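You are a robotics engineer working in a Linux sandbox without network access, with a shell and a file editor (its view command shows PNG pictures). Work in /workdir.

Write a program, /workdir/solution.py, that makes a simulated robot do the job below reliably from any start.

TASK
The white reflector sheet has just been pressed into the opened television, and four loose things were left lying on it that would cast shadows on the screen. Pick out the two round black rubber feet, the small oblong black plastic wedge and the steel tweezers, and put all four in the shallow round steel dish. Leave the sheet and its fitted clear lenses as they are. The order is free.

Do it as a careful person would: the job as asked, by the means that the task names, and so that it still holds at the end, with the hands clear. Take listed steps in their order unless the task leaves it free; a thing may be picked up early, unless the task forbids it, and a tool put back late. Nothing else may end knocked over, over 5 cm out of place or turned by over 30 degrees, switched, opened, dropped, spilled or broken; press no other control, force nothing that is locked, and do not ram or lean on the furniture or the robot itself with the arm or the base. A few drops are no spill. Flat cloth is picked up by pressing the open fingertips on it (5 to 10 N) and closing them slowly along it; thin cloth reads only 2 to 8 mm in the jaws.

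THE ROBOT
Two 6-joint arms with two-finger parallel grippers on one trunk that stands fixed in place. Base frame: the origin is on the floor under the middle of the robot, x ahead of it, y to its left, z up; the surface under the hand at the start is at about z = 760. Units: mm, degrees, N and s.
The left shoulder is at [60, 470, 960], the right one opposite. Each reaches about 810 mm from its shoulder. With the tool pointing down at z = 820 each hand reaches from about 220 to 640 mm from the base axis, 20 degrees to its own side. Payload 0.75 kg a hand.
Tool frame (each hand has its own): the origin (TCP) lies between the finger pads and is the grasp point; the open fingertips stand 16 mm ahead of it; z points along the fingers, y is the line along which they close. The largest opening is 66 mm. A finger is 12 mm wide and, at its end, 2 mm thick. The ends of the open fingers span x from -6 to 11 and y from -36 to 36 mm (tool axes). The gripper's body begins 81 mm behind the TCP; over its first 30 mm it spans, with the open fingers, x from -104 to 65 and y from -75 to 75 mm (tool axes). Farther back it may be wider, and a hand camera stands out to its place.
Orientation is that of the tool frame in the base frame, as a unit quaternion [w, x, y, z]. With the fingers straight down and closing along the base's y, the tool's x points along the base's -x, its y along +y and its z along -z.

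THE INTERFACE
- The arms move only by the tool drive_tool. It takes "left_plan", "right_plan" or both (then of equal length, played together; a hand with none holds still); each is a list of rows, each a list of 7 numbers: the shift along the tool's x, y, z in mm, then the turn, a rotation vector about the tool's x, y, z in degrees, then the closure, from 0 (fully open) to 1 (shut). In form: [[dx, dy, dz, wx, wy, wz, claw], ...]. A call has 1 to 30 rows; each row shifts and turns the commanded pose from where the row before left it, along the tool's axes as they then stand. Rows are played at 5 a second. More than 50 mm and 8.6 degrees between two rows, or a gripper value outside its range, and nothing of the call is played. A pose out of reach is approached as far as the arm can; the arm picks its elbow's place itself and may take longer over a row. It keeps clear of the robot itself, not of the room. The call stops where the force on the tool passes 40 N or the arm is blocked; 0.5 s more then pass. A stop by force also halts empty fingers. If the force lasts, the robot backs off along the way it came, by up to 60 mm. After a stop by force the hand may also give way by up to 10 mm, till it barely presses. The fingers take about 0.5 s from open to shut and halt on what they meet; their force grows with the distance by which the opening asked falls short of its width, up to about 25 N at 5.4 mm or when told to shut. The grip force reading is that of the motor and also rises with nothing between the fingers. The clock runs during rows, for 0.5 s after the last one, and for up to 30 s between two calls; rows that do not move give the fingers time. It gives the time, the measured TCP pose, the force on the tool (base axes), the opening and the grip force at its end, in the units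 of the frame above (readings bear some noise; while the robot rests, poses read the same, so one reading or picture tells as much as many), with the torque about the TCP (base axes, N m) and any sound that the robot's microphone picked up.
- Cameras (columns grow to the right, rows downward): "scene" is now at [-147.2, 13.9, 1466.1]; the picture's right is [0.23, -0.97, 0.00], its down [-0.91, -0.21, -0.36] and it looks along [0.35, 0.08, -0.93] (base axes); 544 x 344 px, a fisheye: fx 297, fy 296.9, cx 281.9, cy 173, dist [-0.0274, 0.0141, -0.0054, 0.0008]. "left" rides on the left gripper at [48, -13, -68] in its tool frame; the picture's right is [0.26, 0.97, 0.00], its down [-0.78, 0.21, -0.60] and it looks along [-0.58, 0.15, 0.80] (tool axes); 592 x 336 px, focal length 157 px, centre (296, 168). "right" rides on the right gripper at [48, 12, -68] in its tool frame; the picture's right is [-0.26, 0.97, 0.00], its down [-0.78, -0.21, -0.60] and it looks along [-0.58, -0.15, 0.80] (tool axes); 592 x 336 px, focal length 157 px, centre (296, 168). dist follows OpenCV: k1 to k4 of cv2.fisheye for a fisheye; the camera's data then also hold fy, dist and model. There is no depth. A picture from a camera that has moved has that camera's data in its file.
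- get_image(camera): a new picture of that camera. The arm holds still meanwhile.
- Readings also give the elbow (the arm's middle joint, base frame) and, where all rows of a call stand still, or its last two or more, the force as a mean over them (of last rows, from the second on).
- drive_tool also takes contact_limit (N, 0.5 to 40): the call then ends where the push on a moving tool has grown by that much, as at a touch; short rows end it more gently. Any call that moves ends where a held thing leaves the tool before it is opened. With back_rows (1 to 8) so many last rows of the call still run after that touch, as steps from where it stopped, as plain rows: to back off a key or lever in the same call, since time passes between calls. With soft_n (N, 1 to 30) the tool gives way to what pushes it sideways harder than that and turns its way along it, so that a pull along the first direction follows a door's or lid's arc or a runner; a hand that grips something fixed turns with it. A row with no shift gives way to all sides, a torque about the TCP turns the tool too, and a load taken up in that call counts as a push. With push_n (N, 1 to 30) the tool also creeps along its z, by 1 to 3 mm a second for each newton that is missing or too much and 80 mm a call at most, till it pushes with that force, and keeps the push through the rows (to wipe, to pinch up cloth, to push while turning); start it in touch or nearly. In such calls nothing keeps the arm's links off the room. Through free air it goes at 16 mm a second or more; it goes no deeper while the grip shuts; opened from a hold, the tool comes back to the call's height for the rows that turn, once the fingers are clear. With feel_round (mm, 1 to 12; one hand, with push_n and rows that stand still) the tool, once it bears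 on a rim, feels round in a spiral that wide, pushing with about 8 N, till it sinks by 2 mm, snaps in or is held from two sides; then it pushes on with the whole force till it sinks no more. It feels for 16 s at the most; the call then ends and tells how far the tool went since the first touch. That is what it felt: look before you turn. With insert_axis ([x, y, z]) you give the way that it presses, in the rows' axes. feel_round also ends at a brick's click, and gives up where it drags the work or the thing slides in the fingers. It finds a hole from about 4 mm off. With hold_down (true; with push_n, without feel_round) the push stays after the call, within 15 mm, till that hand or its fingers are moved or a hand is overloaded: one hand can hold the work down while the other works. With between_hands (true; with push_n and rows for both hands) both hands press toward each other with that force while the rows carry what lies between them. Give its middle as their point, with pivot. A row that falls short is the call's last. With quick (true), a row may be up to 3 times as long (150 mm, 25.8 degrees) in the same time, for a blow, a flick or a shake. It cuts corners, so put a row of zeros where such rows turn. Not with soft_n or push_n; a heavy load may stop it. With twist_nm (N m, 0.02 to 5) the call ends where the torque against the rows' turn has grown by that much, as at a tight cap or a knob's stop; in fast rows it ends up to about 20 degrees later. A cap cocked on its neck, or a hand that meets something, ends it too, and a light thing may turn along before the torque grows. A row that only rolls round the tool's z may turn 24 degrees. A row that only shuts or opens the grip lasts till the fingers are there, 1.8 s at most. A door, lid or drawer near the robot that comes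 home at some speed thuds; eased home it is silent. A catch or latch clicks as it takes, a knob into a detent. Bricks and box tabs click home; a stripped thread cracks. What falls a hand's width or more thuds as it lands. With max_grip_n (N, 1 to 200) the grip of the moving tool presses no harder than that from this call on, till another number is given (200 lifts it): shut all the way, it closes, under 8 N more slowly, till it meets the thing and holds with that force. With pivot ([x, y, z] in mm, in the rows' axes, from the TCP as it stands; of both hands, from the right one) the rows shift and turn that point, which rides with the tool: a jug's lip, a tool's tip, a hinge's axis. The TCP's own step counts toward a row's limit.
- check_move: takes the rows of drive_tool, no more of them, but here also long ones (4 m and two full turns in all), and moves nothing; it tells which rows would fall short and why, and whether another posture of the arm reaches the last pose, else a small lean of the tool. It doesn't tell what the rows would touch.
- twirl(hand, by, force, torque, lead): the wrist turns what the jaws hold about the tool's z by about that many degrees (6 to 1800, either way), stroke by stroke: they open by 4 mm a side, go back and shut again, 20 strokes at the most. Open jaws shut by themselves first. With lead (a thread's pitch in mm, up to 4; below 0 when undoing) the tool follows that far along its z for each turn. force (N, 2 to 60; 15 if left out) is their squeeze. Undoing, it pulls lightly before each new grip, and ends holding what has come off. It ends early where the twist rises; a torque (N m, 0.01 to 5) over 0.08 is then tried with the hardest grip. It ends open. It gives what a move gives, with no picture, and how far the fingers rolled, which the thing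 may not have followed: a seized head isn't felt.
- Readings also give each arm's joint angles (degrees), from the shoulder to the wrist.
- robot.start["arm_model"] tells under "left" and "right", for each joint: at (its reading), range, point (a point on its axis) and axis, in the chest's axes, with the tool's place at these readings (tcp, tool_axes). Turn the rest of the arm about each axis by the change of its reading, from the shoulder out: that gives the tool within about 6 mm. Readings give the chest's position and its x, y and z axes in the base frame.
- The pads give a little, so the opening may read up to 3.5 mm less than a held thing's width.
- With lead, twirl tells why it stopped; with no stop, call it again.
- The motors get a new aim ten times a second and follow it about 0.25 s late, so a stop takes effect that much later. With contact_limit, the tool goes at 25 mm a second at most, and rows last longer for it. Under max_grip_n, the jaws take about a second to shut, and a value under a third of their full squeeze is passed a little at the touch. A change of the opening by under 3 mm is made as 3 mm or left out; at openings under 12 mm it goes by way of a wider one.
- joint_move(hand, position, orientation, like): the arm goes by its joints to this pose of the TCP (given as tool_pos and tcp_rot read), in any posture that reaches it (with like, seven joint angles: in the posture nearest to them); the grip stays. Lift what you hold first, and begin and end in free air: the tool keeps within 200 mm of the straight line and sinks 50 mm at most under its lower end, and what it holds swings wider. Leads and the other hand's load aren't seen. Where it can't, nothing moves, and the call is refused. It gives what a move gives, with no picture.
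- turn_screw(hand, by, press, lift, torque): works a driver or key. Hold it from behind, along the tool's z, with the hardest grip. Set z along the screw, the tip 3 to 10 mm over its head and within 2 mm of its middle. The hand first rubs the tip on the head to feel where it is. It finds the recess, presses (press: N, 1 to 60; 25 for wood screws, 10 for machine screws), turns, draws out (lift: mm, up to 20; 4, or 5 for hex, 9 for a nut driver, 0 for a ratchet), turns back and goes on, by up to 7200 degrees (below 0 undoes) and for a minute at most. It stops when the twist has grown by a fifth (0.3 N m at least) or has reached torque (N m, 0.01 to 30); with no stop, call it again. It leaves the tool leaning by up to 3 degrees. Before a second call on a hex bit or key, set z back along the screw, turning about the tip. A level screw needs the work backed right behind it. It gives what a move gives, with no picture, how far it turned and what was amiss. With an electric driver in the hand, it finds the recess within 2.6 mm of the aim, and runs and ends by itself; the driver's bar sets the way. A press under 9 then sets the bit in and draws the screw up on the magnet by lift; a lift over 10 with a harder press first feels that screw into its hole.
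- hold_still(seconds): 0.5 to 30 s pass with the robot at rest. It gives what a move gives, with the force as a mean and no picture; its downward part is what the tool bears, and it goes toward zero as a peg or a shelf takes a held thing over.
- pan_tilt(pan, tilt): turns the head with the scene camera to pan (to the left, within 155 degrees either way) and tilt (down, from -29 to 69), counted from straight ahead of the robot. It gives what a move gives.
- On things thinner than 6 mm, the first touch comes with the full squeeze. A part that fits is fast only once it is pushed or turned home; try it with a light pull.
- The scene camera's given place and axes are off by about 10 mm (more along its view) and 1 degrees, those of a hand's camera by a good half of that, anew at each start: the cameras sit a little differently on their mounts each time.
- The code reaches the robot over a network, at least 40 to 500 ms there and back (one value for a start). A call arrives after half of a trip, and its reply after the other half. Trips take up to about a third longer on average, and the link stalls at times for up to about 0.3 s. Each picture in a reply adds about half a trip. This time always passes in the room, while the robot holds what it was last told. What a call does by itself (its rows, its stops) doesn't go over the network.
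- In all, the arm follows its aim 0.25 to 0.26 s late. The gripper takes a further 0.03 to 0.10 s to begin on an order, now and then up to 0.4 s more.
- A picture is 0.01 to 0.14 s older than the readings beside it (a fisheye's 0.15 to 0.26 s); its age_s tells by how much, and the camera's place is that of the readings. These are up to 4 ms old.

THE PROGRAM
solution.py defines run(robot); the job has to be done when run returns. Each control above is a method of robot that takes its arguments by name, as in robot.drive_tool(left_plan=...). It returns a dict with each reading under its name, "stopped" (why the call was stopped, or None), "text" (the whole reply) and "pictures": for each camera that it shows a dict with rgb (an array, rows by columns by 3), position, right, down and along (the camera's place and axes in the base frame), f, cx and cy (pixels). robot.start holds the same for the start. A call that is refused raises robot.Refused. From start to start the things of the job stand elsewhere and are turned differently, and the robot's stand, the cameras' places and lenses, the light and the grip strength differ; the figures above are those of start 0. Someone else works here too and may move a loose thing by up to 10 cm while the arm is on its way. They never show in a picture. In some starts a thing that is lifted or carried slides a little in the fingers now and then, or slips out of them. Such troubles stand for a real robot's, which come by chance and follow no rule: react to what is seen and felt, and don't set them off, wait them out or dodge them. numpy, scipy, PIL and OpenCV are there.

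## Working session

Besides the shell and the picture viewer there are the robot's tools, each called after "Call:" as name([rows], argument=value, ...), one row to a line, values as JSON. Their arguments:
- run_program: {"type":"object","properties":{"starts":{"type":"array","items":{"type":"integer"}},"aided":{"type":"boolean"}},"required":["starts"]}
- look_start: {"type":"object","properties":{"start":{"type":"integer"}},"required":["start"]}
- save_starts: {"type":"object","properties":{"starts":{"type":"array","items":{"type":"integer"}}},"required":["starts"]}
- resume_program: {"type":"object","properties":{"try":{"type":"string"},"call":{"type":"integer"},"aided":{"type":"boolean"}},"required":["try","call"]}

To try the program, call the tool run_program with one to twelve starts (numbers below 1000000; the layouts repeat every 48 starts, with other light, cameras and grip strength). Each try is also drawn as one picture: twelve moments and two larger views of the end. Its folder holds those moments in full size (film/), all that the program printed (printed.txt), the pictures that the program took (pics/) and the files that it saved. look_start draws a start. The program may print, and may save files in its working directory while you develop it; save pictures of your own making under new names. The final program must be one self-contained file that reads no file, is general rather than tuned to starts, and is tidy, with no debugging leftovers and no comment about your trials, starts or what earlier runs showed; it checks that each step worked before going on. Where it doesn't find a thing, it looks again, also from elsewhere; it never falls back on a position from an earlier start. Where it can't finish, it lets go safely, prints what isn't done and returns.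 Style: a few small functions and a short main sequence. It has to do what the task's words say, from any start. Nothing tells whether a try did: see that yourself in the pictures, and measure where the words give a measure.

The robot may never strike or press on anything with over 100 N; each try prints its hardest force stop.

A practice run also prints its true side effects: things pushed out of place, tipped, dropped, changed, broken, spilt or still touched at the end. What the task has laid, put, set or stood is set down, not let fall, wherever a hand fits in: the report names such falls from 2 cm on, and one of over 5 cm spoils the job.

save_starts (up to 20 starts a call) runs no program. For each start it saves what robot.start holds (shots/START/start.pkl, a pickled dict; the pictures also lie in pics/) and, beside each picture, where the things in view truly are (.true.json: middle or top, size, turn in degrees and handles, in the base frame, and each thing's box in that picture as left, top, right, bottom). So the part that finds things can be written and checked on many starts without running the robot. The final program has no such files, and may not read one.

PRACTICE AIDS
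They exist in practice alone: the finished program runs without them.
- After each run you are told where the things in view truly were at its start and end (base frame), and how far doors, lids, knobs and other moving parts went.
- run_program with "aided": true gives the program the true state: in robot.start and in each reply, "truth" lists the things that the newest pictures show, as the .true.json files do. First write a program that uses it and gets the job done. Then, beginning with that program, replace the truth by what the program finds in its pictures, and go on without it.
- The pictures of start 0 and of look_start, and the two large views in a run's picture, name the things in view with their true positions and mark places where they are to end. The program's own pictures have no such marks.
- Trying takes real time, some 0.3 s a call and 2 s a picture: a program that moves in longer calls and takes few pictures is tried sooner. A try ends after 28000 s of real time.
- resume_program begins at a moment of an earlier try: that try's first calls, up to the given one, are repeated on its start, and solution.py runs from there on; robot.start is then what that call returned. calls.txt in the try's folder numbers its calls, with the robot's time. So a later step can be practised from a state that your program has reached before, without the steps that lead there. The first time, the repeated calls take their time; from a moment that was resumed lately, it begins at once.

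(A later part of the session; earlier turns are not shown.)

Call:
run_program(starts=[24,25,26,27,28,29], aided=false)

```text
start 24: the program ran to its end; ended at 333 s after 279 calls; force stops 0; side effects: none; picture: runs/031_start24/film.png
truly, at the start (base frame, mm): black plastic wedge middle [391.0, 50.0, 777.0], turned -83.0 degrees; steel screw dish middle [425.0, -233.0, 774.0], turned 34.0 degrees; rubber foot middle [400.0, 100.0, 776.0], turned -90.0 degrees; rubber foot middle [400.0, 140.0, 775.0], turned -88.0 degrees; steel tweezers middle [389.0, 192.0, 773.0], turned -4.0 degrees; sprung leg of the steel tweezers middle [388.0, 192.0, 776.0], turned to 3.4 degrees (shut 0.0, open 4.0); white reflector sheet middle [401.0, 299.0, 782.0], its own corners [[201.0, 648.0, 809.0], [201.0, -48.0, 809.0], [602.0, -48.0, 808.0], [602.0, 648.0, 808.0]], 100% lying open; opened television middle [400.0, 298.0, 788.0], turned -90.0 degrees; red probe of the LED tester middle [550.0, -172.0, 766.0], turned -98.0 degrees; black probe of the LED tester middle [580.0, -172.0, 766.0], turned -98.0 degrees; heart pattern blanket middle [585.0, 193.0, 761.0], its own corners [[210.0, 683.0, 761.0], [210.0, -265.0, 761.0], [960.0, -265.0, 761.0], [960.0, 532.0, 761.0]], 100% lying open; black stand foot of the television middle [664.0, 429.0, 768.0], turned -164.0 degrees
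truly, at the end (base frame, mm): black plastic wedge middle [428.0, -252.0, 770.0], turned -154.0 degrees; steel screw dish middle [423.0, -226.0, 774.0], turned 34.0 degrees; rubber foot middle [408.0, -216.0, 770.0], turned -97.0 degrees; steel tweezers middle [449.0, -216.0, 782.0], turned 22.0 degrees; white reflector sheet middle [403.0, 299.0, 782.0], its own corners [[201.0, 647.0, 808.0], [203.0, -48.0, 808.0], [603.0, -47.0, 810.0], [602.0, 648.0, 809.0]], 100% lying open; opened television middle [400.0, 298.0, 788.0], turned -90.0 degrees; sprung leg of the steel tweezers middle [448.0, -217.0, 785.0], turned to 3.4 degrees (shut 0.0, open 4.0); red probe of the LED tester middle [550.0, -172.0, 766.0], turned -98.0 degrees; black probe of the LED tester middle [580.0, -172.0, 766.0], turned -98.0 degrees; black lead of the multimeter middle [349.0, 688.0, 746.0]; heart pattern blanket middle [585.0, 193.0, 761.0], its own corners [[210.0, 683.0, 761.0], [211.0, -265.0, 761.0], [960.0, -265.0, 761.0], [960.0, 532.0, 761.0]], 100% lying open; black stand foot of the television middle [664.0, 429.0, 768.0], turned -164.0 degrees; white diffuser plate middle [585.0, -595.0, 761.0], turned 0.0 degrees
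truly, parts that move: sprung leg of the steel tweezers turns from 0 (shut) to 4 (open) degrees: 3.4 at the start, 2.2 to 3.6 on the way, 3.4 at the end
Trying again: the left arm stopped: stopped in row 5 (left hand): the held thing left the tool; the commanded pose is now the measured one
All four things lie in the dish.

start 25: the program ran to its end; ended at 415 s after 350 calls; force stops 0; side effects: none; picture: runs/031_start25/film.png
truly, at the start (base frame, mm): steel screw dish middle [465.0, -205.0, 774.0], turned -72.0 degrees; rubber foot middle [500.0, 140.0, 775.0], turned -88.0 degrees; steel tweezers middle [489.0, 192.0, 773.0], turned -4.0 degrees; sprung leg of the steel tweezers middle [488.0, 192.0, 776.0], turned to 3.4 degrees (shut 0.0, open 4.0); white reflector sheet middle [501.0, 299.0, 782.0], its own corners [[301.0, 648.0, 809.0], [301.0, -48.0, 809.0], [702.0, -48.0, 808.0], [702.0, 648.0, 808.0]], 100% lying open; opened television middle [500.0, 298.0, 788.0], turned -90.0 degrees; red probe of the LED tester middle [650.0, -173.0, 766.0], turned -98.0 degrees; black probe of the LED tester middle [680.0, -173.0, 766.0], turned -98.0 degrees; heart pattern blanket middle [685.0, 193.0, 761.0], its own corners [[310.0, 683.0, 761.0], [310.0, -265.0, 761.0], [1060.0, -265.0, 761.0], [1060.0, 532.0, 761.0]], 100% lying open
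truly, at the end (base frame, mm): black plastic wedge middle [471.0, -230.0, 770.0], turned 26.0 degrees; steel screw dish middle [465.0, -209.0, 774.0], turned -74.0 degrees; rubber foot middle [478.0, -196.0, 770.0], turned -119.0 degrees; rubber foot middle [447.0, -202.0, 770.0], turned -110.0 degrees; steel tweezers middle [494.0, -200.0, 785.0], turned 25.0 degrees; sprung leg of the steel tweezers middle [495.0, -200.0, 782.0], turned to 3.3 degrees (shut 0.0, open 4.0); white reflector sheet middle [501.0, 301.0, 782.0], its own corners [[301.0, 649.0, 808.0], [301.0, -46.0, 809.0], [702.0, -46.0, 808.0], [702.0, 649.0, 809.0]], 100% lying open; opened television middle [500.0, 299.0, 788.0], turned -90.0 degrees; red probe of the LED tester middle [650.0, -173.0, 766.0], turned -98.0 degrees; black lead of the multimeter middle [449.0, 688.0, 746.0]; red lead of the multimeter middle [489.0, 689.0, 758.0]; black probe of the LED tester middle [680.0, -173.0, 766.0], turned -98.0 degrees
truly, parts that move: sprung leg of the steel tweezers turns from 0 (shut) to 4 (open) degrees: 3.4 at the start, 0.9 to 3.5 on the way, 3.3 at the end; top drawer of the chest slides from 0 (shut) to 380 (open) mm: 0 at the start, 0 to 0 on the way, 0 at the end
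Trying again: the left arm stopped: stopped in row 5 (left hand): the held thing left the tool; the commanded pose is now the measured one
All four things lie in the dish.

start 26: the program ran to its end; ended at 382 s after 323 calls; force stops 0; side effects: none; picture: runs/031_start26/film.png
truly, at the start (base frame, mm): black plastic wedge middle [441.0, 50.0, 777.0], turned -82.0 degrees; steel screw dish middle [485.0, -160.0, 774.0], turned -103.0 degrees; rubber foot middle [450.0, 100.0, 776.0], turned -90.0 degrees; rubber foot middle [450.0, 140.0, 775.0], turned -87.0 degrees; steel tweezers middle [439.0, 192.0, 773.0], turned -4.0 degrees; sprung leg of the steel tweezers middle [438.0, 192.0, 776.0], turned to 3.4 degrees (shut 0.0, open 4.0); white reflector sheet middle [451.0, 299.0, 782.0], its own corners [[251.0, 648.0, 809.0], [251.0, -48.0, 809.0], [652.0, -48.0, 808.0], [652.0, 648.0, 808.0]], 100% lying open; opened television middle [450.0, 298.0, 788.0], turned -90.0 degrees; red probe of the LED tester middle [600.0, -172.0, 766.0], turned -98.0 degrees; black probe of the LED tester middle [630.0, -172.0, 766.0], turned -98.0 degrees; heart pattern blanket middle [635.0, 193.0, 761.0], its own corners [[260.0, 683.0, 761.0], [260.0, -265.0, 761.0], [1010.0, -265.0, 761.0], [1010.0, 532.0, 761.0]], 100% lying open
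truly, at the end (base frame, mm): black plastic wedge middle [490.0, -185.0, 770.0], turned 16.0 degrees; steel screw dish middle [484.0, -161.0, 774.0], turned -102.0 degrees; rubber foot middle [492.0, -140.0, 770.0], turned -82.0 degrees; rubber foot middle [464.0, -145.0, 770.0], turned -83.0 degrees; steel tweezers middle [506.0, -154.0, 781.0], turned 24.0 degrees; white reflector sheet middle [453.0, 298.0, 782.0], its own corners [[250.0, 645.0, 809.0], [256.0, -51.0, 808.0], [656.0, -47.0, 811.0], [650.0, 649.0, 808.0]], 100% lying open; opened television middle [451.0, 298.0, 788.0], turned -90.0 degrees; sprung leg of the steel tweezers middle [505.0, -154.0, 784.0], turned to 3.4 degrees (shut 0.0, open 4.0); red probe of the LED tester middle [600.0, -172.0, 766.0], turned -98.0 degrees; black probe of the LED tester middle [630.0, -172.0, 766.0], turned -98.0 degrees; black lead of the multimeter middle [399.0, 688.0, 746.0]; red lead of the multimeter middle [439.0, 690.0, 758.0]; heart pattern blanket middle [635.0, 193.0, 761.0], its own corners [[260.0, 683.0, 761.0], [260.0, -265.0, 761.0], [1010.0, -265.0, 761.0], [1010.0, 532.0, 761.0]], 100% lying open
truly, parts that move: sprung leg of the steel tweezers turns from 0 (shut) to 4 (open) degrees: 3.4 at the start, 3 to 3.6 on the way, 3.4 at the end; top drawer of the chest slides from 0 (shut) to 380 (open) mm: 0 at the start, 0 to 0 on the way, 0 at the end
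All four things lie in the dish.

start 27: the program ran to its end; ended at 379 s after 293 calls; force stops 0; side effects: none; picture: runs/031_start27/film.png
truly, at the start (base frame, mm): black plastic wedge middle [441.0, 0.0, 777.0], turned -82.0 degrees; steel screw dish middle [492.0, -307.0, 774.0], turned -167.0 degrees; rubber foot middle [450.0, 50.0, 776.0], turned -90.0 degrees; rubber foot middle [450.0, 90.0, 775.0], turned -89.0 degrees; steel tweezers middle [439.0, 142.0, 773.0], turned -4.0 degrees; sprung leg of the steel tweezers middle [438.0, 142.0, 776.0], turned to 3.4 degrees (shut 0.0, open 4.0); white reflector sheet middle [451.0, 249.0, 782.0], its own corners [[251.0, 598.0, 809.0], [251.0, -98.0, 809.0], [652.0, -98.0, 808.0], [652.0, 598.0, 808.0]], 100% lying open; opened television middle [450.0, 248.0, 788.0], turned -90.0 degrees; heart pattern blanket middle [635.0, 143.0, 761.0], its own corners [[260.0, 633.0, 761.0], [260.0, -315.0, 761.0], [1010.0, -315.0, 761.0], [1010.0, 482.0, 761.0]], 100% lying open; red probe of the LED tester middle [600.0, -222.0, 766.0], turned -98.0 degrees; black probe of the LED tester middle [630.0, -222.0, 766.0], turned -98.0 degrees
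truly, at the end (base frame, mm): black plastic wedge middle [495.0, -330.0, 769.0], turned -160.0 degrees; steel screw dish middle [489.0, -307.0, 774.0], turned -167.0 degrees; rubber foot middle [505.0, -295.0, 770.0], turned -96.0 degrees; rubber foot middle [474.0, -296.0, 771.0], turned -99.0 degrees; steel tweezers middle [515.0, -303.0, 781.0], turned 20.0 degrees; sprung leg of the steel tweezers middle [514.0, -303.0, 785.0], turned to 3.4 degrees (shut 0.0, open 4.0); white reflector sheet middle [451.0, 251.0, 782.0], its own corners [[251.0, 600.0, 808.0], [250.0, -96.0, 809.0], [651.0, -97.0, 808.0], [652.0, 599.0, 809.0]], 100% lying open; opened television middle [450.0, 249.0, 788.0], turned -90.0 degrees; black lead of the multimeter middle [399.0, 638.0, 746.0]; red probe of the LED tester middle [599.0, -222.0, 766.0], turned -98.0 degrees; red lead of the multimeter middle [439.0, 640.0, 758.0]; black probe of the LED tester middle [628.0, -222.0, 766.0], turned -99.0 degrees
truly, parts that move: sprung leg of the steel tweezers turns from 0 (shut) to 4 (open) degrees: 3.4 at the start, 3.3 to 3.6 on the way, 3.4 at the end; top drawer of the chest slides from 0 (shut) to 380 (open) mm: 0 at the start, 0 to 0 on the way, 0 at the end
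All four things lie in the dish.

start 28: the program ran to its end; ended at 376 s after 253 calls; force stops 0; side effects: none; picture: runs/031_start28/film.png
truly, at the start (base frame, mm): steel screw dish middle [444.0, -278.0, 774.0], turned 36.0 degrees; rubber foot middle [500.0, 40.0, 775.0], turned -88.0 degrees; steel tweezers middle [489.0, 92.0, 773.0], turned -4.0 degrees; sprung leg of the steel tweezers middle [488.0, 92.0, 776.0], turned to 3.4 degrees (shut 0.0, open 4.0); white reflector sheet middle [501.0, 199.0, 782.0], its own corners [[301.0, 548.0, 809.0], [301.0, -148.0, 809.0], [702.0, -148.0, 808.0], [702.0, 548.0, 808.0]], 100% lying open; opened television middle [500.0, 198.0, 788.0], turned -90.0 degrees; red probe of the LED tester middle [650.0, -273.0, 766.0], turned -98.0 degrees; black probe of the LED tester middle [680.0, -273.0, 766.0], turned -98.0 degrees; heart pattern blanket middle [685.0, 93.0, 761.0], its own corners [[310.0, 583.0, 761.0], [310.0, -365.0, 761.0], [1060.0, -365.0, 761.0], [1060.0, 432.0, 761.0]], 100% lying open
truly, at the end (base frame, mm): black plastic wedge middle [449.0, -298.0, 770.0], turned -164.0 degrees; steel screw dish middle [443.0, -271.0, 774.0], turned 35.0 degrees; rubber foot middle [459.0, -260.0, 770.0], turned -108.0 degrees; rubber foot middle [425.0, -263.0, 770.0], turned -97.0 degrees; steel tweezers middle [466.0, -264.0, 781.0], turned 22.0 degrees; sprung leg of the steel tweezers middle [465.0, -265.0, 784.0], turned to 3.4 degrees (shut 0.0, open 4.0); white reflector sheet middle [503.0, 199.0, 782.0], its own corners [[300.0, 546.0, 808.0], [305.0, -150.0, 808.0], [705.0, -147.0, 810.0], [701.0, 549.0, 809.0]], 100% lying open; opened television middle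 [501.0, 199.0, 788.0], turned -90.0 degrees; black lead of the multimeter middle [449.0, 588.0, 746.0]; red lead of the multimeter middle [489.0, 589.0, 758.0]; red probe of the LED tester middle [650.0, -273.0, 766.0], turned -98.0 degrees; black probe of the LED tester middle [680.0, -273.0, 766.0], turned -98.0 degrees
truly, parts that move: sprung leg of the steel tweezers turns from 0 (shut) to 4 (open) degrees: 3.4 at the start, 2.5 to 3.4 on the way, 3.4 at the end; top drawer of the chest slides from 0 (shut) to 380 (open) mm: 0 at the start, 0 to 0 on the way, 0 at the end
All four things lie in the dish.

start 29: the program ran to its end; ended at 381 s after 297 calls; force stops 0; side effects: none; picture: runs/031_start29/film.png
truly, at the start (base frame, mm): black plastic wedge middle [441.0, 0.0, 777.0], turned -83.0 degrees; steel screw dish middle [498.0, -239.0, 774.0], turned 36.0 degrees; rubber foot middle [451.0, 50.0, 776.0], turned -94.0 degrees; rubber foot middle [450.0, 90.0, 775.0], turned -87.0 degrees; steel tweezers middle [439.0, 142.0, 773.0], turned -4.0 degrees; sprung leg of the steel tweezers middle [438.0, 142.0, 776.0], turned to 3.4 degrees (shut 0.0, open 4.0); white reflector sheet middle [451.0, 249.0, 782.0], its own corners [[251.0, 598.0, 809.0], [251.0, -98.0, 809.0], [652.0, -98.0, 808.0], [652.0, 598.0, 808.0]], 100% lying open; opened television middle [450.0, 248.0, 788.0], turned -90.0 degrees; heart pattern blanket middle [635.0, 143.0, 761.0], its own corners [[260.0, 633.0, 761.0], [260.0, -315.0, 761.0], [1010.0, -315.0, 761.0], [1010.0, 482.0, 761.0]], 100% lying open
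truly, at the end (base frame, mm): black plastic wedge middle [498.0, -261.0, 770.0], turned -160.0 degrees; steel screw dish middle [492.0, -241.0, 774.0], turned 37.0 degrees; rubber foot middle [505.0, -227.0, 770.0], turned -91.0 degrees; rubber foot middle [474.0, -230.0, 770.0], turned -95.0 degrees; steel tweezers middle [514.0, -234.0, 781.0], turned 24.0 degrees; sprung leg of the steel tweezers middle [513.0, -234.0, 784.0], turned to 3.4 degrees (shut 0.0, open 4.0); white reflector sheet middle [451.0, 250.0, 782.0], its own corners [[251.0, 599.0, 809.0], [250.0, -97.0, 809.0], [651.0, -97.0, 808.0], [652.0, 598.0, 808.0]], 100% lying open; opened television middle [450.0, 248.0, 788.0], turned -90.0 degrees; red probe of the LED tester middle [600.0, -222.0, 766.0], turned -98.0 degrees; black lead of the multimeter middle [399.0, 638.0, 746.0]; red lead of the multimeter middle [439.0, 640.0, 758.0]; black probe of the LED tester middle [630.0, -222.0, 766.0], turned -98.0 degrees
truly, parts that move: sprung leg of the steel tweezers turns from 0 (shut) to 4 (open) degrees: 3.4 at the start, 3.1 to 3.5 on the way, 3.4 at the end; top drawer of the chest slides from 0 (shut) to 380 (open) mm: 0 at the start, 0 to 0 on the way, 0 at the end
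All four things lie in the dish.
```

View /workdir/runs/031_start24/film.png

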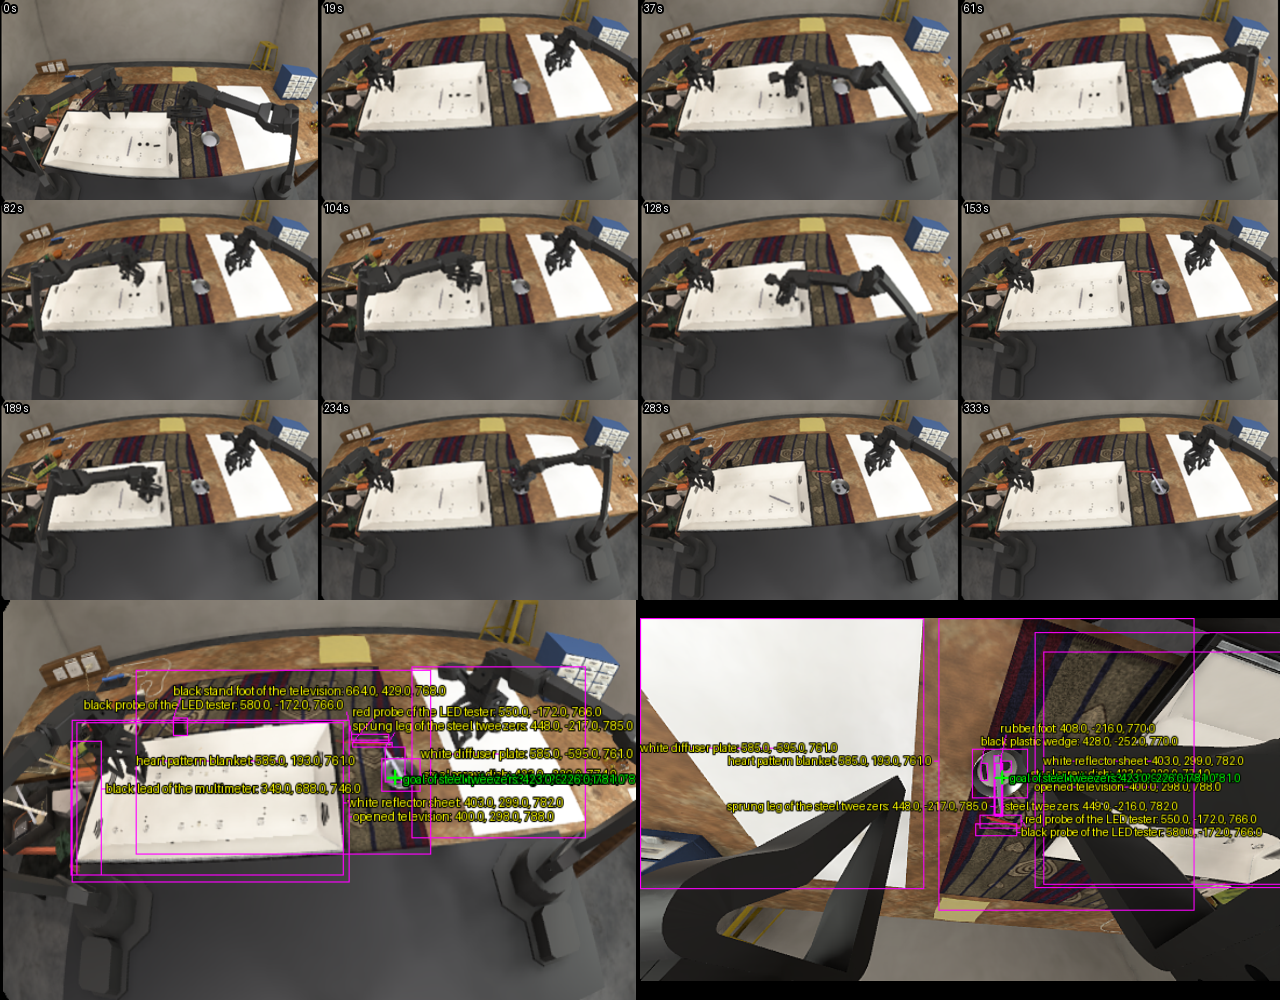

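```bash
cd /workdir; ls runs/031_start24/pics | tail -5; ls runs/031_start24/film; grep -n "left the tool" -B6 -A6 runs/031_start24/calls.txt | cut -c1-260;  grep -n "left the tool" -B6 -A6 runs/031_start25/calls.txt | cut -c1-260
cat > dev/ends.py <<'E'
import sys,glob,cv2,numpy as np
ims=[]
for r in sys.argv[1:]:
    P=sorted(glob.glob(f'runs/{r}/pics/*.png'))
    a=cv2.imread([p for p in P if 'right' in p][-1]);b=cv2.imread([p for p in P if 'scene' in p][-1])
    a=cv2.resize(a[0:200,170:410],(360,300),interpolation=cv2.INTER_CUBIC);b=cv2.resize(b[85:235,110:420],(620,300),interpolation=cv2.INTER_CUBIC)
    o=np.hstack([a,b]);cv2.putText(o,r,(3,290),0,.6,(0,255,0),2);ims.append(o)
while len(ims)%2: ims.append(0*ims[0])
cv2.imwrite('dev/m.png',np.vstack([np.hstack(ims[i:i+2]) for i in range(0,len(ims),2)]))
E
python dev/ends.py 031_start24 031_start25 031_start26 031_start27 031_start28 031_start29
```

```text
297_right.png
310_scene.json
310_scene.png
312_right.json
312_right.png
00_0s.png
01_19s.png
02_37s.png
03_61s.png
04_82s.png
05_104s.png
06_128s.png
07_153s.png
08_189s.png
09_234s.png
10_283s.png
11_333s.png
```

View /workdir/dev/m.png

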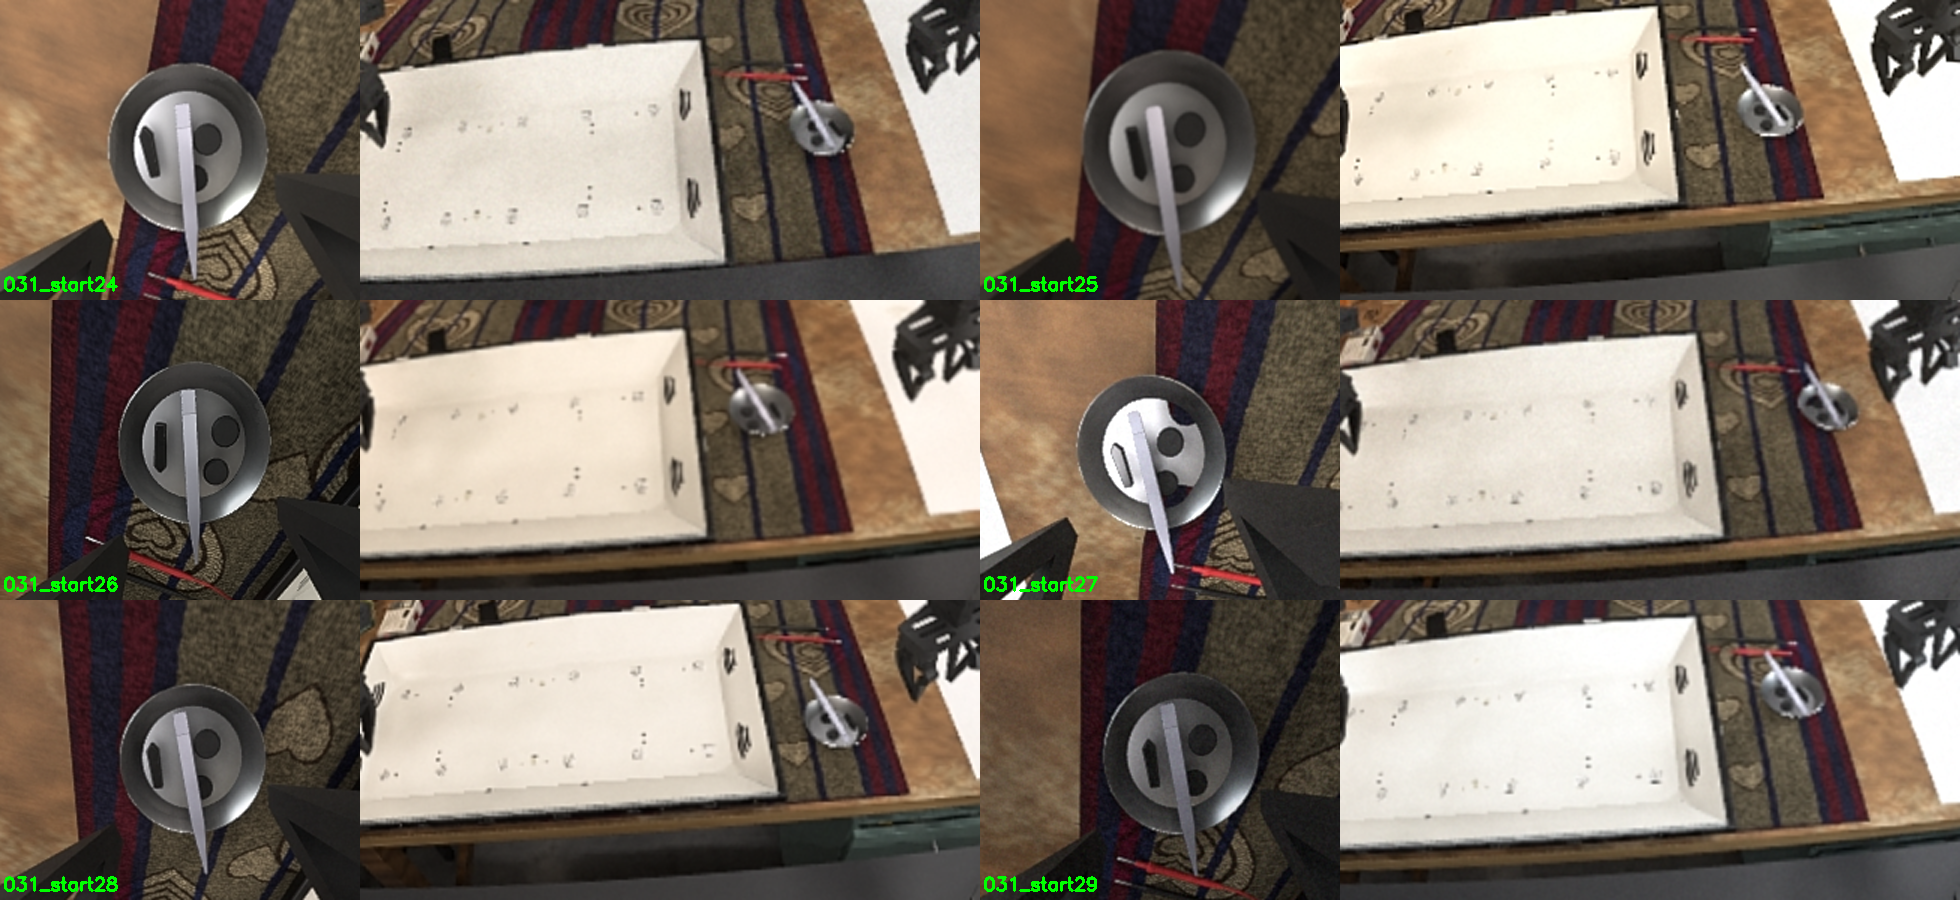

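```bash
cd /workdir; head -5 runs/031_start24/calls.txt | cut -c1-300; grep -n -i "stop" runs/031_start24/calls.txt | cut -c1-300 | head; python dev/lg.py 028_start20 200 218 | cut -c1-200; ls runs/031_start24/pics | grep png | tr '\n' ' '; echo;  ls runs/031_start25/pics | grep png | tr '\n' ' '
```

```text
1 1.3 s pan_tilt
2 3.1 s drive_tool
3 5.3 s drive_tool
4 5.4 s get_image
5 8.8 s drive_tool
200 273 l move/pick/straddle/lower [501.7 139.6 829.2] lag [5.1 0.5 8.6] r [-0.8 -0.2  0.1] F [ 4.3 -2.   5.3] g 42.1  
201 274 l move/pick/straddle/lower [499.4 139.1 815.6] lag [ 3.8 -0.4  8.1] r [-0.8 -0.3  0.1] F [ 4.2 -2.5  5.2] g 42.1  
202 274 l move/pick/straddle/lower [497.6 140.3 806.8] lag [ 1.1 -0.1  4.3] r [-0.4  0.3  0. ] F [-17.5  13.5   2.1] g 42.1  
203 PIC left move/pick/straddle/follow/look 773.0 W[539,-196,770] D[534,-176,774] F[552,-158,770] F[499,141,775] T[490,193,773]
204 276 l move/pick/straddle/lower [498.3 140.1 802.8] lag [-0.7  0.4  4.2] r [-0.2  0.8 -0. ] F [-16.3  12.9   3. ] g 42.1  
205 277 l move/pick/straddle/lower [501.1 139.2 799.3] lag [0.2 0.  3.7] r [ 0.   0.7 -0.1] F [-16.5  12.4   3.3] g 42.1  
206 278 l move/pick/straddle/touch [503.2 137.7 791.3] lag [ 2.3 -1.5 10. ] r [-0.2  0.2 -0.1] F [-4.3  3.   5. ] g 42.1  
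207 280 l move/pick/straddle/touch [504.8 136.7 789.4] lag [ 3.9 -2.5 10. ] r [-0.5 -0.3 -0.1] F [ 1.6 -0.8 11.6] g 42.1  
208 282 l move/pick/straddle/touch [504.8 136.7 789.3] lag [ 3.9 -2.5 10. ] r [-0.5 -0.2 -0.1] F [-4.2  1.5  7.5] g 42.1  
209 283 l move/pick/straddle/touch [504.7 136.8 789.3] lag [ 3.8 -2.4  7. ] r [-0.5 -0.2 -0.1] F [ 5.9 -4.6  5.7] g 42.1  
210 PIC left move/pick/straddle/follow/look 773.0 W[539,-196,770] D[534,-176,774] F[552,-158,770] F[500,141,775] T[490,193,773]
211 285 l move/pick/fingers [505.  137.  789.5] lag [0. 0. 0.] r [0. 0. 0.] F [ 9.7 -7.3  3.1] g 27.3 stopped in row 1 (left hand): the held thing left  
212 287 l move/pick/touch [506.2 136.  789.3] lag [ 1.2 -1.  10. ] r [-0.3 -0.5  0.1] F [ 6.1 -4.7 11.3] g 26.5  
213 289 l move/pick/touch [506.  136.1 789.3] lag [ 1.  -0.9 10. ] r [-0.3 -0.5  0.1] F [ 8.9 -7.4  8.8] g 26.5  
214 290 l move/pick/touch [505.8 136.3 789.5] lag [ 0.8 -0.7  7.2] r [-0.2 -0.4  0. ] F [-2.3  1.   4.3] g 26.5  
215 292 l move/pick/fingers [505.8 136.2 789.8] lag [ 0.8 -0.8  7.5] r [-0.2 -0.4  0. ] F [-9.   7.7  2.4] g 17.2  
216 293 l move/pick/rise [508.5 134.3 802.8] lag [ -4.4   3.2 -13.8] r [1.1 1.6 0.1] F [ 7.2 -5.1 -6.7] g 17.2  
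217 294 l move/pick/rise [509.3 133.5 861.6] lag [ -3.6   2.4 -16.6] r [ 1.1  1.4 -0. ] F [ 5.9 -4.  -8. ] g 17.2  
218 296 l move/lay_down/go [449.3  40.3 868. ] lag [1.  0.4 7.5] r [-0.1 -0.6  0. ] F [-19.3  21.8  -2. ] g 17.2  
000_left.png 000_right.png 000_scene.png 005_scene.png 007_right.png 009_right.png 012_right.png 014_right.png 016_right.png 019_scene.png 021_right.png 024_right.png 026_right.png 031_right.png 039_right.png 050_right.png 065_scene.png 067_right.png 071_left.png 073_left.png 076_left.png 078_left.png 080_left.png 083_left.png 085_left.png 092_left.png 099_left.png 108_scene.png 110_right.png 113_right.png 115_right.png 120_right.png 127_right.png 139_right.png 153_scene.png 155_right.png 159_left.png 161_left.png 166_left.png 174_left.png 194_scene.png 196_right.png 198_right.png 200_right.png 206_right.png 212_right.png 222_right.png 235_scene.png 237_right.png 240_left.png 242_left.png 248_left.png 255_left.png 270_scene.png 272_right.png 274_right.png 276_right.png 281_right.png 288_right.png 297_right.png 310_scene.png 312_right.png 
000_left.png 000_right.png 000_scene.png 005_scene.png 007_right.png 009_right.png 012_right.png 014_right.png 016_right.png 019_scene.png 021_right.png 025_left.png 027_left.png 030_left.png 032_left.png 034_left.png 037_left.png 039_left.png 043_left.png 052_left.png 073_scene.png 075_right.png 078_right.png 080_right.png 084_right.png 092_right.png 102_right.png 117_scene.png 119_right.png 123_left.png 125_left.png 131_left.png 138_left.png 158_scene.png 160_right.png 162_right.png 164_right.png 170_right.png 177_right.png 188_right.png 201_scene.png 203_right.png 206_left.png 209_left.png 213_left.png 221_left.png 241_scene.png 243_right.png 245_right.png 247_right.png 251_right.png 260_right.png 270_right.png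 284_scene.png 286_right.png 289_left.png 291_left.png 296_left.png 304_left.png 311_scene.png 313_right.png 316_left.png 318_left.png 323_left.png 331_left.png 346_scene.png 348_right.png 350_right.png 352_right.png 358_right.png 365_right.png 374_right.png 387_scene.png 389_right.png 
```

```bash
cd /workdir; python - <<'E'
import cv2,numpy as np
L=[('24','083_left'),('24','092_left'),('24','099_left'),('24','108_scene'),('24','110_right'),('24','113_right'),('25','289_left'),('25','304_left'),('25','311_scene')]
ims=[]
for s,n in L:
    p=cv2.imread(f'runs/031_start{s}/pics/{n}.png')
    if 'scene' in n: p=cv2.resize(p[90:230,150:400],(592,336),interpolation=cv2.INTER_CUBIC)
    cv2.putText(p,s+':'+n,(3,16),0,.6,(0,200,0),2);ims.append(cv2.resize(p,None,fx=.8,fy=.8))
cv2.imwrite('dev/m.png',np.vstack([np.hstack(ims[i:i+3]) for i in range(0,9,3)]))
E
sed -n 84,100p runs/031_start24/calls.txt; sed -n 270,282p runs/031_start25/calls.txt
```

```text
84 95.8 s get_image
85 98.1 s drive_tool
86 99.0 s drive_tool
87 100.6 s drive_tool
88 102.9 s drive_tool
89 104.5 s drive_tool
90 107.3 s drive_tool
91 107.4 s get_image
92 110.2 s drive_tool
93 110.3 s get_image
94 114.0 s drive_tool
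95 114.1 s get_image
96 115.2 s drive_tool
97 115.3 s get_image
98 116.8 s drive_tool
99 117.8 s drive_tool
100 118.6 s drive_tool
270 317.5 s drive_tool
271 319.1 s drive_tool
272 321.1 s drive_tool
273 323.6 s drive_tool
274 326.1 s drive_tool
275 326.2 s get_image
276 329.1 s drive_tool
277 329.2 s get_image
278 332.1 s drive_tool
279 335.1 s drive_tool
280 335.1 s get_image
281 336.2 s drive_tool
282 336.3 s get_image
```

View /workdir/dev/m.png

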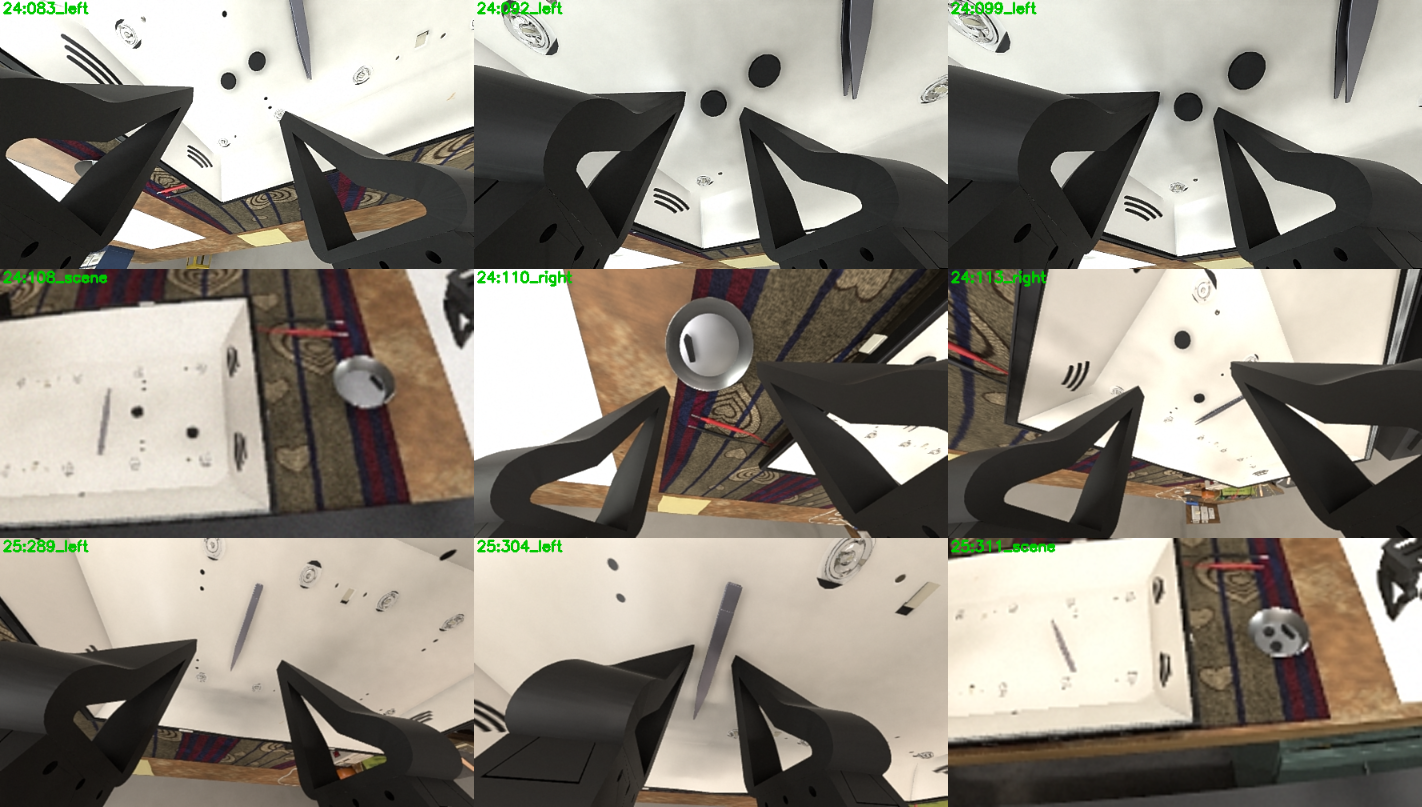

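Call:
run_program(starts=[30,31,32,33,34,35], aided=false)

```text
start 30: the program ran to its end; ended at 500 s after 330 calls; force stops 0; side effects: none; picture: runs/032_start30/film.png
truly, at the start (base frame, mm): black plastic wedge middle [491.0, 0.0, 777.0], turned -82.0 degrees; steel screw dish middle [456.0, -302.0, 774.0], turned 118.0 degrees; rubber foot middle [500.0, 50.0, 776.0], turned -90.0 degrees; rubber foot middle [500.0, 90.0, 775.0], turned -89.0 degrees; steel tweezers middle [489.0, 142.0, 773.0], turned -4.0 degrees; sprung leg of the steel tweezers middle [488.0, 142.0, 776.0], turned to 3.4 degrees (shut 0.0, open 4.0); white reflector sheet middle [501.0, 249.0, 782.0], its own corners [[301.0, 598.0, 809.0], [301.0, -98.0, 809.0], [702.0, -98.0, 808.0], [702.0, 598.0, 808.0]], 100% lying open; opened television middle [500.0, 248.0, 788.0], turned -90.0 degrees; heart pattern blanket middle [685.0, 143.0, 761.0], its own corners [[310.0, 633.0, 761.0], [310.0, -315.0, 761.0], [1060.0, -315.0, 761.0], [1060.0, 482.0, 761.0]], 100% lying open
truly, at the end (base frame, mm): black plastic wedge middle [457.0, -318.0, 770.0], turned 20.0 degrees; steel screw dish middle [455.0, -294.0, 774.0], turned 116.0 degrees; rubber foot middle [467.0, -286.0, 770.0], turned -114.0 degrees; rubber foot middle [438.0, -284.0, 770.0], turned -113.0 degrees; steel tweezers middle [478.0, -290.0, 781.0], turned 24.0 degrees; sprung leg of the steel tweezers middle [477.0, -291.0, 784.0], turned to 3.4 degrees (shut 0.0, open 4.0); white reflector sheet middle [503.0, 249.0, 782.0], its own corners [[301.0, 597.0, 808.0], [303.0, -99.0, 808.0], [703.0, -97.0, 811.0], [702.0, 598.0, 809.0]], 100% lying open; opened television middle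 [500.0, 248.0, 788.0], turned -90.0 degrees; black lead of the multimeter middle [449.0, 638.0, 746.0]; red lead of the multimeter middle [489.0, 639.0, 758.0]; red probe of the LED tester middle [650.0, -223.0, 766.0], turned -98.0 degrees; black probe of the LED tester middle [680.0, -223.0, 766.0], turned -98.0 degrees
truly, parts that move: sprung leg of the steel tweezers turns from 0 (shut) to 4 (open) degrees: 3.4 at the start, 2 to 3.5 on the way, 3.4 at the end; top drawer of the chest slides from 0 (shut) to 380 (open) mm: 0 at the start, 0 to 0 on the way, 0 at the end
All four things lie in the dish.

start 31: the program ran to its end; ended at 340 s after 255 calls; force stops 0; side effects: none; picture: runs/032_start31/film.png
truly, at the start (base frame, mm): black plastic wedge middle [391.0, 0.0, 777.0], turned -85.0 degrees; steel screw dish middle [407.0, -231.0, 774.0], turned -69.0 degrees; rubber foot middle [400.0, 49.0, 776.0], turned -89.0 degrees; rubber foot middle [400.0, 90.0, 775.0], turned -87.0 degrees; steel tweezers middle [389.0, 142.0, 773.0], turned -4.0 degrees; sprung leg of the steel tweezers middle [388.0, 142.0, 776.0], turned to 3.4 degrees (shut 0.0, open 4.0); white reflector sheet middle [401.0, 249.0, 782.0], its own corners [[201.0, 598.0, 809.0], [201.0, -98.0, 809.0], [602.0, -98.0, 808.0], [602.0, 598.0, 808.0]], 100% lying open; opened television middle [400.0, 248.0, 788.0], turned -90.0 degrees; red probe of the LED tester middle [550.0, -223.0, 766.0], turned -98.0 degrees; black probe of the LED tester middle [580.0, -223.0, 766.0], turned -98.0 degrees; heart pattern blanket middle [585.0, 143.0, 761.0], its own corners [[210.0, 633.0, 761.0], [210.0, -315.0, 761.0], [960.0, -315.0, 761.0], [960.0,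 482.0, 761.0]], 100% lying open
truly, at the end (base frame, mm): black plastic wedge middle [415.0, -246.0, 770.0], turned -151.0 degrees; steel screw dish middle [405.0, -220.0, 774.0], turned -68.0 degrees; rubber foot middle [390.0, -214.0, 770.0], turned -95.0 degrees; steel tweezers middle [430.0, -211.0, 782.0], turned 26.0 degrees; sprung leg of the steel tweezers middle [429.0, -211.0, 785.0], turned to 3.4 degrees (shut 0.0, open 4.0); white reflector sheet middle [403.0, 248.0, 782.0], its own corners [[201.0, 596.0, 808.0], [203.0, -100.0, 808.0], [604.0, -98.0, 809.0], [602.0, 597.0, 809.0]], 100% lying open; opened television middle [400.0, 248.0, 788.0], turned -90.0 degrees; red probe of the LED tester middle [550.0, -223.0, 766.0], turned -98.0 degrees; black probe of the LED tester middle [580.0, -223.0, 766.0], turned -98.0 degrees; black stand foot of the television middle [664.0, 379.0, 768.0], turned -164.0 degrees; heart pattern blanket middle [585.0, 143.0, 761.0], its own corners [[210.0, 633.0, 761.0], [210.0, -315.0, 761.0], [960.0, -315.0, 761.0], [960.0, 482.0, 761.0]], 100% lying open
truly, parts that move: sprung leg of the steel tweezers turns from 0 (shut) to 4 (open) degrees: 3.4 at the start, 3.3 to 3.6 on the way, 3.4 at the end
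All four things lie in the dish.

start 32: the program ran to its end; ended at 257 s after 217 calls; force stops 0; side effects: none; picture: runs/032_start32/film.png
truly, at the start (base frame, mm): black plastic wedge middle [441.0, -50.0, 777.0], turned -84.0 degrees; steel screw dish middle [384.0, -262.0, 774.0], turned 32.0 degrees; rubber foot middle [450.0, 0.0, 776.0], turned -91.0 degrees; rubber foot middle [450.0, 40.0, 775.0], turned -89.0 degrees; steel tweezers middle [439.0, 92.0, 773.0], turned -4.0 degrees; sprung leg of the steel tweezers middle [438.0, 92.0, 776.0], turned to 3.4 degrees (shut 0.0, open 4.0); white reflector sheet middle [451.0, 199.0, 782.0], its own corners [[251.0, 548.0, 809.0], [251.0, -148.0, 809.0], [652.0, -148.0, 808.0], [652.0, 548.0, 808.0]], 100% lying open; opened television middle [450.0, 198.0, 788.0], turned -90.0 degrees; red probe of the LED tester middle [600.0, -273.0, 766.0], turned -98.0 degrees
truly, at the end (base frame, mm): black plastic wedge middle [389.0, -287.0, 770.0], turned -150.0 degrees; steel screw dish middle [391.0, -271.0, 774.0], turned 31.0 degrees; rubber foot middle [400.0, -256.0, 770.0], turned -109.0 degrees; rubber foot middle [374.0, -259.0, 770.0], turned -119.0 degrees; steel tweezers middle [414.0, -260.0, 781.0], turned 24.0 degrees; sprung leg of the steel tweezers middle [413.0, -260.0, 785.0], turned to 3.4 degrees (shut 0.0, open 4.0); white reflector sheet middle [451.0, 201.0, 782.0], its own corners [[251.0, 549.0, 808.0], [251.0, -146.0, 809.0], [652.0, -146.0, 808.0], [652.0, 549.0, 809.0]], 100% lying open; opened television middle [450.0, 199.0, 788.0], turned -90.0 degrees; black lead of the multimeter middle [399.0, 588.0, 746.0]; red lead of the multimeter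 middle [439.0, 589.0, 758.0]; red probe of the LED tester middle [600.0, -273.0, 766.0], turned -98.0 degrees; black probe of the LED tester middle [630.0, -273.0, 766.0], turned -98.0 degrees
truly, parts that move: sprung leg of the steel tweezers turns from 0 (shut) to 4 (open) degrees: 3.4 at the start, 3.3 to 3.6 on the way, 3.4 at the end; top drawer of the chest slides from 0 (shut) to 380 (open) mm: 0 at the start, 0 to 0 on the way, 0 at the end
All four things lie in the dish.

start 33: the program ran to its end; ended at 333 s after 270 calls; force stops 0; side effects: none; picture: runs/032_start33/film.png
truly, at the start (base frame, mm): black plastic wedge middle [441.0, 0.0, 777.0], turned -84.0 degrees; steel screw dish middle [411.0, -266.0, 774.0], turned -135.0 degrees; rubber foot middle [450.0, 50.0, 776.0], turned -90.0 degrees; rubber foot middle [450.0, 90.0, 775.0], turned -88.0 degrees; steel tweezers middle [439.0, 142.0, 773.0], turned -4.0 degrees; sprung leg of the steel tweezers middle [438.0, 142.0, 776.0], turned to 3.4 degrees (shut 0.0, open 4.0); white reflector sheet middle [451.0, 249.0, 782.0], its own corners [[251.0, 598.0, 809.0], [251.0, -98.0, 809.0], [652.0, -98.0, 808.0], [652.0, 598.0, 808.0]], 100% lying open; opened television middle [450.0, 248.0, 788.0], turned -90.0 degrees; red probe of the LED tester middle [600.0, -222.0, 766.0], turned -98.0 degrees; heart pattern blanket middle [635.0, 143.0, 761.0], its own corners [[260.0, 633.0, 761.0], [260.0, -315.0, 761.0], [1010.0, -315.0, 761.0], [1010.0, 482.0, 761.0]], 100% lying open; black probe of the LED tester middle [630.0, -222.0, 766.0], turned -98.0 degrees
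truly, at the end (base frame, mm): black plastic wedge middle [423.0, -288.0, 770.0], turned -151.0 degrees; steel screw dish middle [421.0, -273.0, 774.0], turned -133.0 degrees; rubber foot middle [437.0, -254.0, 770.0], turned -117.0 degrees; rubber foot middle [402.0, -263.0, 770.0], turned -97.0 degrees; steel tweezers middle [447.0, -263.0, 782.0], turned 27.0 degrees; sprung leg of the steel tweezers middle [446.0, -264.0, 785.0], turned to 3.4 degrees (shut 0.0, open 4.0); white reflector sheet middle [452.0, 250.0, 782.0], its own corners [[252.0, 599.0, 808.0], [252.0, -97.0, 808.0], [653.0, -97.0, 809.0], [652.0, 599.0, 809.0]], 100% lying open; opened television middle [450.0, 249.0, 788.0], turned -90.0 degrees; red probe of the LED tester middle [600.0, -222.0, 766.0], turned -98.0 degrees; black lead of the multimeter middle [399.0, 638.0, 746.0]; red lead of the multimeter middle [439.0, 640.0, 758.0]; black probe of the LED tester middle [630.0, -222.0, 766.0], turned -98.0 degrees
truly, parts that move: sprung leg of the steel tweezers turns from 0 (shut) to 4 (open) degrees: 3.4 at the start, 2.9 to 3.5 on the way, 3.4 at the end; top drawer of the chest slides from 0 (shut) to 380 (open) mm: 0 at the start, 0 to 0 on the way, 0 at the end
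All four things lie in the dish.

start 34: the program ran to its end; ended at 300 s after 257 calls; force stops 0; side effects: none; picture: runs/032_start34/film.png
truly, at the start (base frame, mm): black plastic wedge middle [391.0, 0.0, 777.0], turned -82.0 degrees; steel screw dish middle [376.0, -280.0, 774.0], turned 97.0 degrees; rubber foot middle [400.0, 49.0, 776.0], turned -90.0 degrees; rubber foot middle [400.0, 90.0, 775.0], turned -89.0 degrees; steel tweezers middle [389.0, 142.0, 773.0], turned -4.0 degrees; sprung leg of the steel tweezers middle [388.0, 142.0, 776.0], turned to 3.4 degrees (shut 0.0, open 4.0); white reflector sheet middle [401.0, 249.0, 782.0], its own corners [[201.0, 598.0, 809.0], [201.0, -98.0, 809.0], [602.0, -98.0, 808.0], [602.0, 598.0, 808.0]], 100% lying open; opened television middle [400.0, 248.0, 788.0], turned -90.0 degrees; red probe of the LED tester middle [550.0, -223.0, 766.0], turned -98.0 degrees; black probe of the LED tester middle [580.0, -223.0, 766.0], turned -98.0 degrees; heart pattern blanket middle [585.0, 143.0, 761.0], its own corners [[210.0, 633.0, 761.0], [210.0, -315.0, 761.0], [960.0, -315.0, 761.0], [960.0, 482.0, 761.0]], 100% lying open
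truly, at the end (base frame, mm): black plastic wedge middle [384.0, -300.0, 770.0], turned -155.0 degrees; steel screw dish middle [379.0, -285.0, 774.0], turned 97.0 degrees; rubber foot middle [388.0, -268.0, 770.0], turned -122.0 degrees; rubber foot middle [361.0, -271.0, 770.0], turned -111.0 degrees; steel tweezers middle [405.0, -278.0, 782.0], turned 26.0 degrees; sprung leg of the steel tweezers middle [404.0, -279.0, 785.0], turned to 3.4 degrees (shut 0.0, open 4.0); white reflector sheet middle [402.0, 249.0, 782.0], its own corners [[201.0, 598.0, 809.0], [202.0, -98.0, 808.0], [602.0, -97.0, 810.0], [602.0, 598.0, 809.0]], 100% lying open; opened television middle [400.0, 249.0, 788.0], turned -90.0 degrees; red probe of the LED tester middle [550.0, -223.0, 766.0], turned -98.0 degrees; black probe of the LED tester middle [580.0, -223.0, 766.0], turned -98.0 degrees; black stand foot of the television middle [664.0, 379.0, 768.0], turned -164.0 degrees; heart pattern blanket middle [585.0, 143.0, 761.0], its own corners [[210.0, 633.0, 761.0], [210.0, -315.0, 761.0], [960.0, -315.0, 761.0], [960.0, 482.0, 761.0]], 100% lying open
truly, parts that move: sprung leg of the steel tweezers turns from 0 (shut) to 4 (open) degrees: 3.4 at the start, 3.3 to 3.4 on the way, 3.4 at the end
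All four things lie in the dish.

start 35: the program ran to its end; ended at 373 s after 267 calls; force stops 0; side effects: none; picture: runs/032_start35/film.png
truly, at the start (base frame, mm): black plastic wedge middle [491.0, -50.0, 776.0], turned -82.0 degrees; steel screw dish middle [432.0, -313.0, 774.0], turned 71.0 degrees; rubber foot middle [500.0, 0.0, 776.0], turned -90.0 degrees; rubber foot middle [500.0, 40.0, 775.0], turned -89.0 degrees; steel tweezers middle [489.0, 92.0, 773.0], turned -4.0 degrees; sprung leg of the steel tweezers middle [488.0, 92.0, 776.0], turned to 3.4 degrees (shut 0.0, open 4.0); white reflector sheet middle [501.0, 199.0, 782.0], its own corners [[301.0, 548.0, 809.0], [301.0, -148.0, 809.0], [702.0, -148.0, 808.0], [702.0, 548.0, 808.0]], 100% lying open; opened television middle [500.0, 198.0, 788.0], turned -90.0 degrees; red probe of the LED tester middle [650.0, -273.0, 766.0], turned -98.0 degrees; black probe of the LED tester middle [680.0, -273.0, 766.0], turned -98.0 degrees
truly, at the end (base frame, mm): black plastic wedge middle [441.0, -334.0, 770.0], turned -155.0 degrees; steel screw dish middle [437.0, -321.0, 774.0], turned 70.0 degrees; rubber foot middle [446.0, -305.0, 770.0], turned -114.0 degrees; rubber foot middle [422.0, -306.0, 770.0], turned -94.0 degrees; steel tweezers middle [459.0, -315.0, 781.0], turned 23.0 degrees; sprung leg of the steel tweezers middle [458.0, -316.0, 784.0], turned to 3.4 degrees (shut 0.0, open 4.0); white reflector sheet middle [502.0, 201.0, 782.0], its own corners [[301.0, 550.0, 808.0], [302.0, -146.0, 808.0], [702.0, -146.0, 809.0], [702.0, 550.0, 809.0]], 100% lying open; opened television middle [500.0, 199.0, 788.0], turned -90.0 degrees; black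 lead of the multimeter middle [449.0, 588.0, 746.0]; red lead of the multimeter middle [489.0, 589.0, 758.0]; red probe of the LED tester middle [650.0, -273.0, 766.0], turned -98.0 degrees; black probe of the LED tester middle [680.0, -273.0, 766.0], turned -98.0 degrees
truly, parts that move: sprung leg of the steel tweezers turns from 0 (shut) to 4 (open) degrees: 3.4 at the start, 3.1 to 3.4 on the way, 3.4 at the end; top drawer of the chest slides from 0 (shut) to 380 (open) mm: 0 at the start, 0 to 0 on the way, 0 at the end; second drawer of the chest slides from 0 (shut) to 380 (open) mm: 0 at the start, 0 to 0 on the way, 0 at the end
All four things lie in the dish.
```

```bash
cd /workdir; cp solution.py dev/solution_032.py; python dev/ends.py 032_start30 032_start31 032_start32 032_start33 032_start34 032_start35
```

```text
(no output)
```

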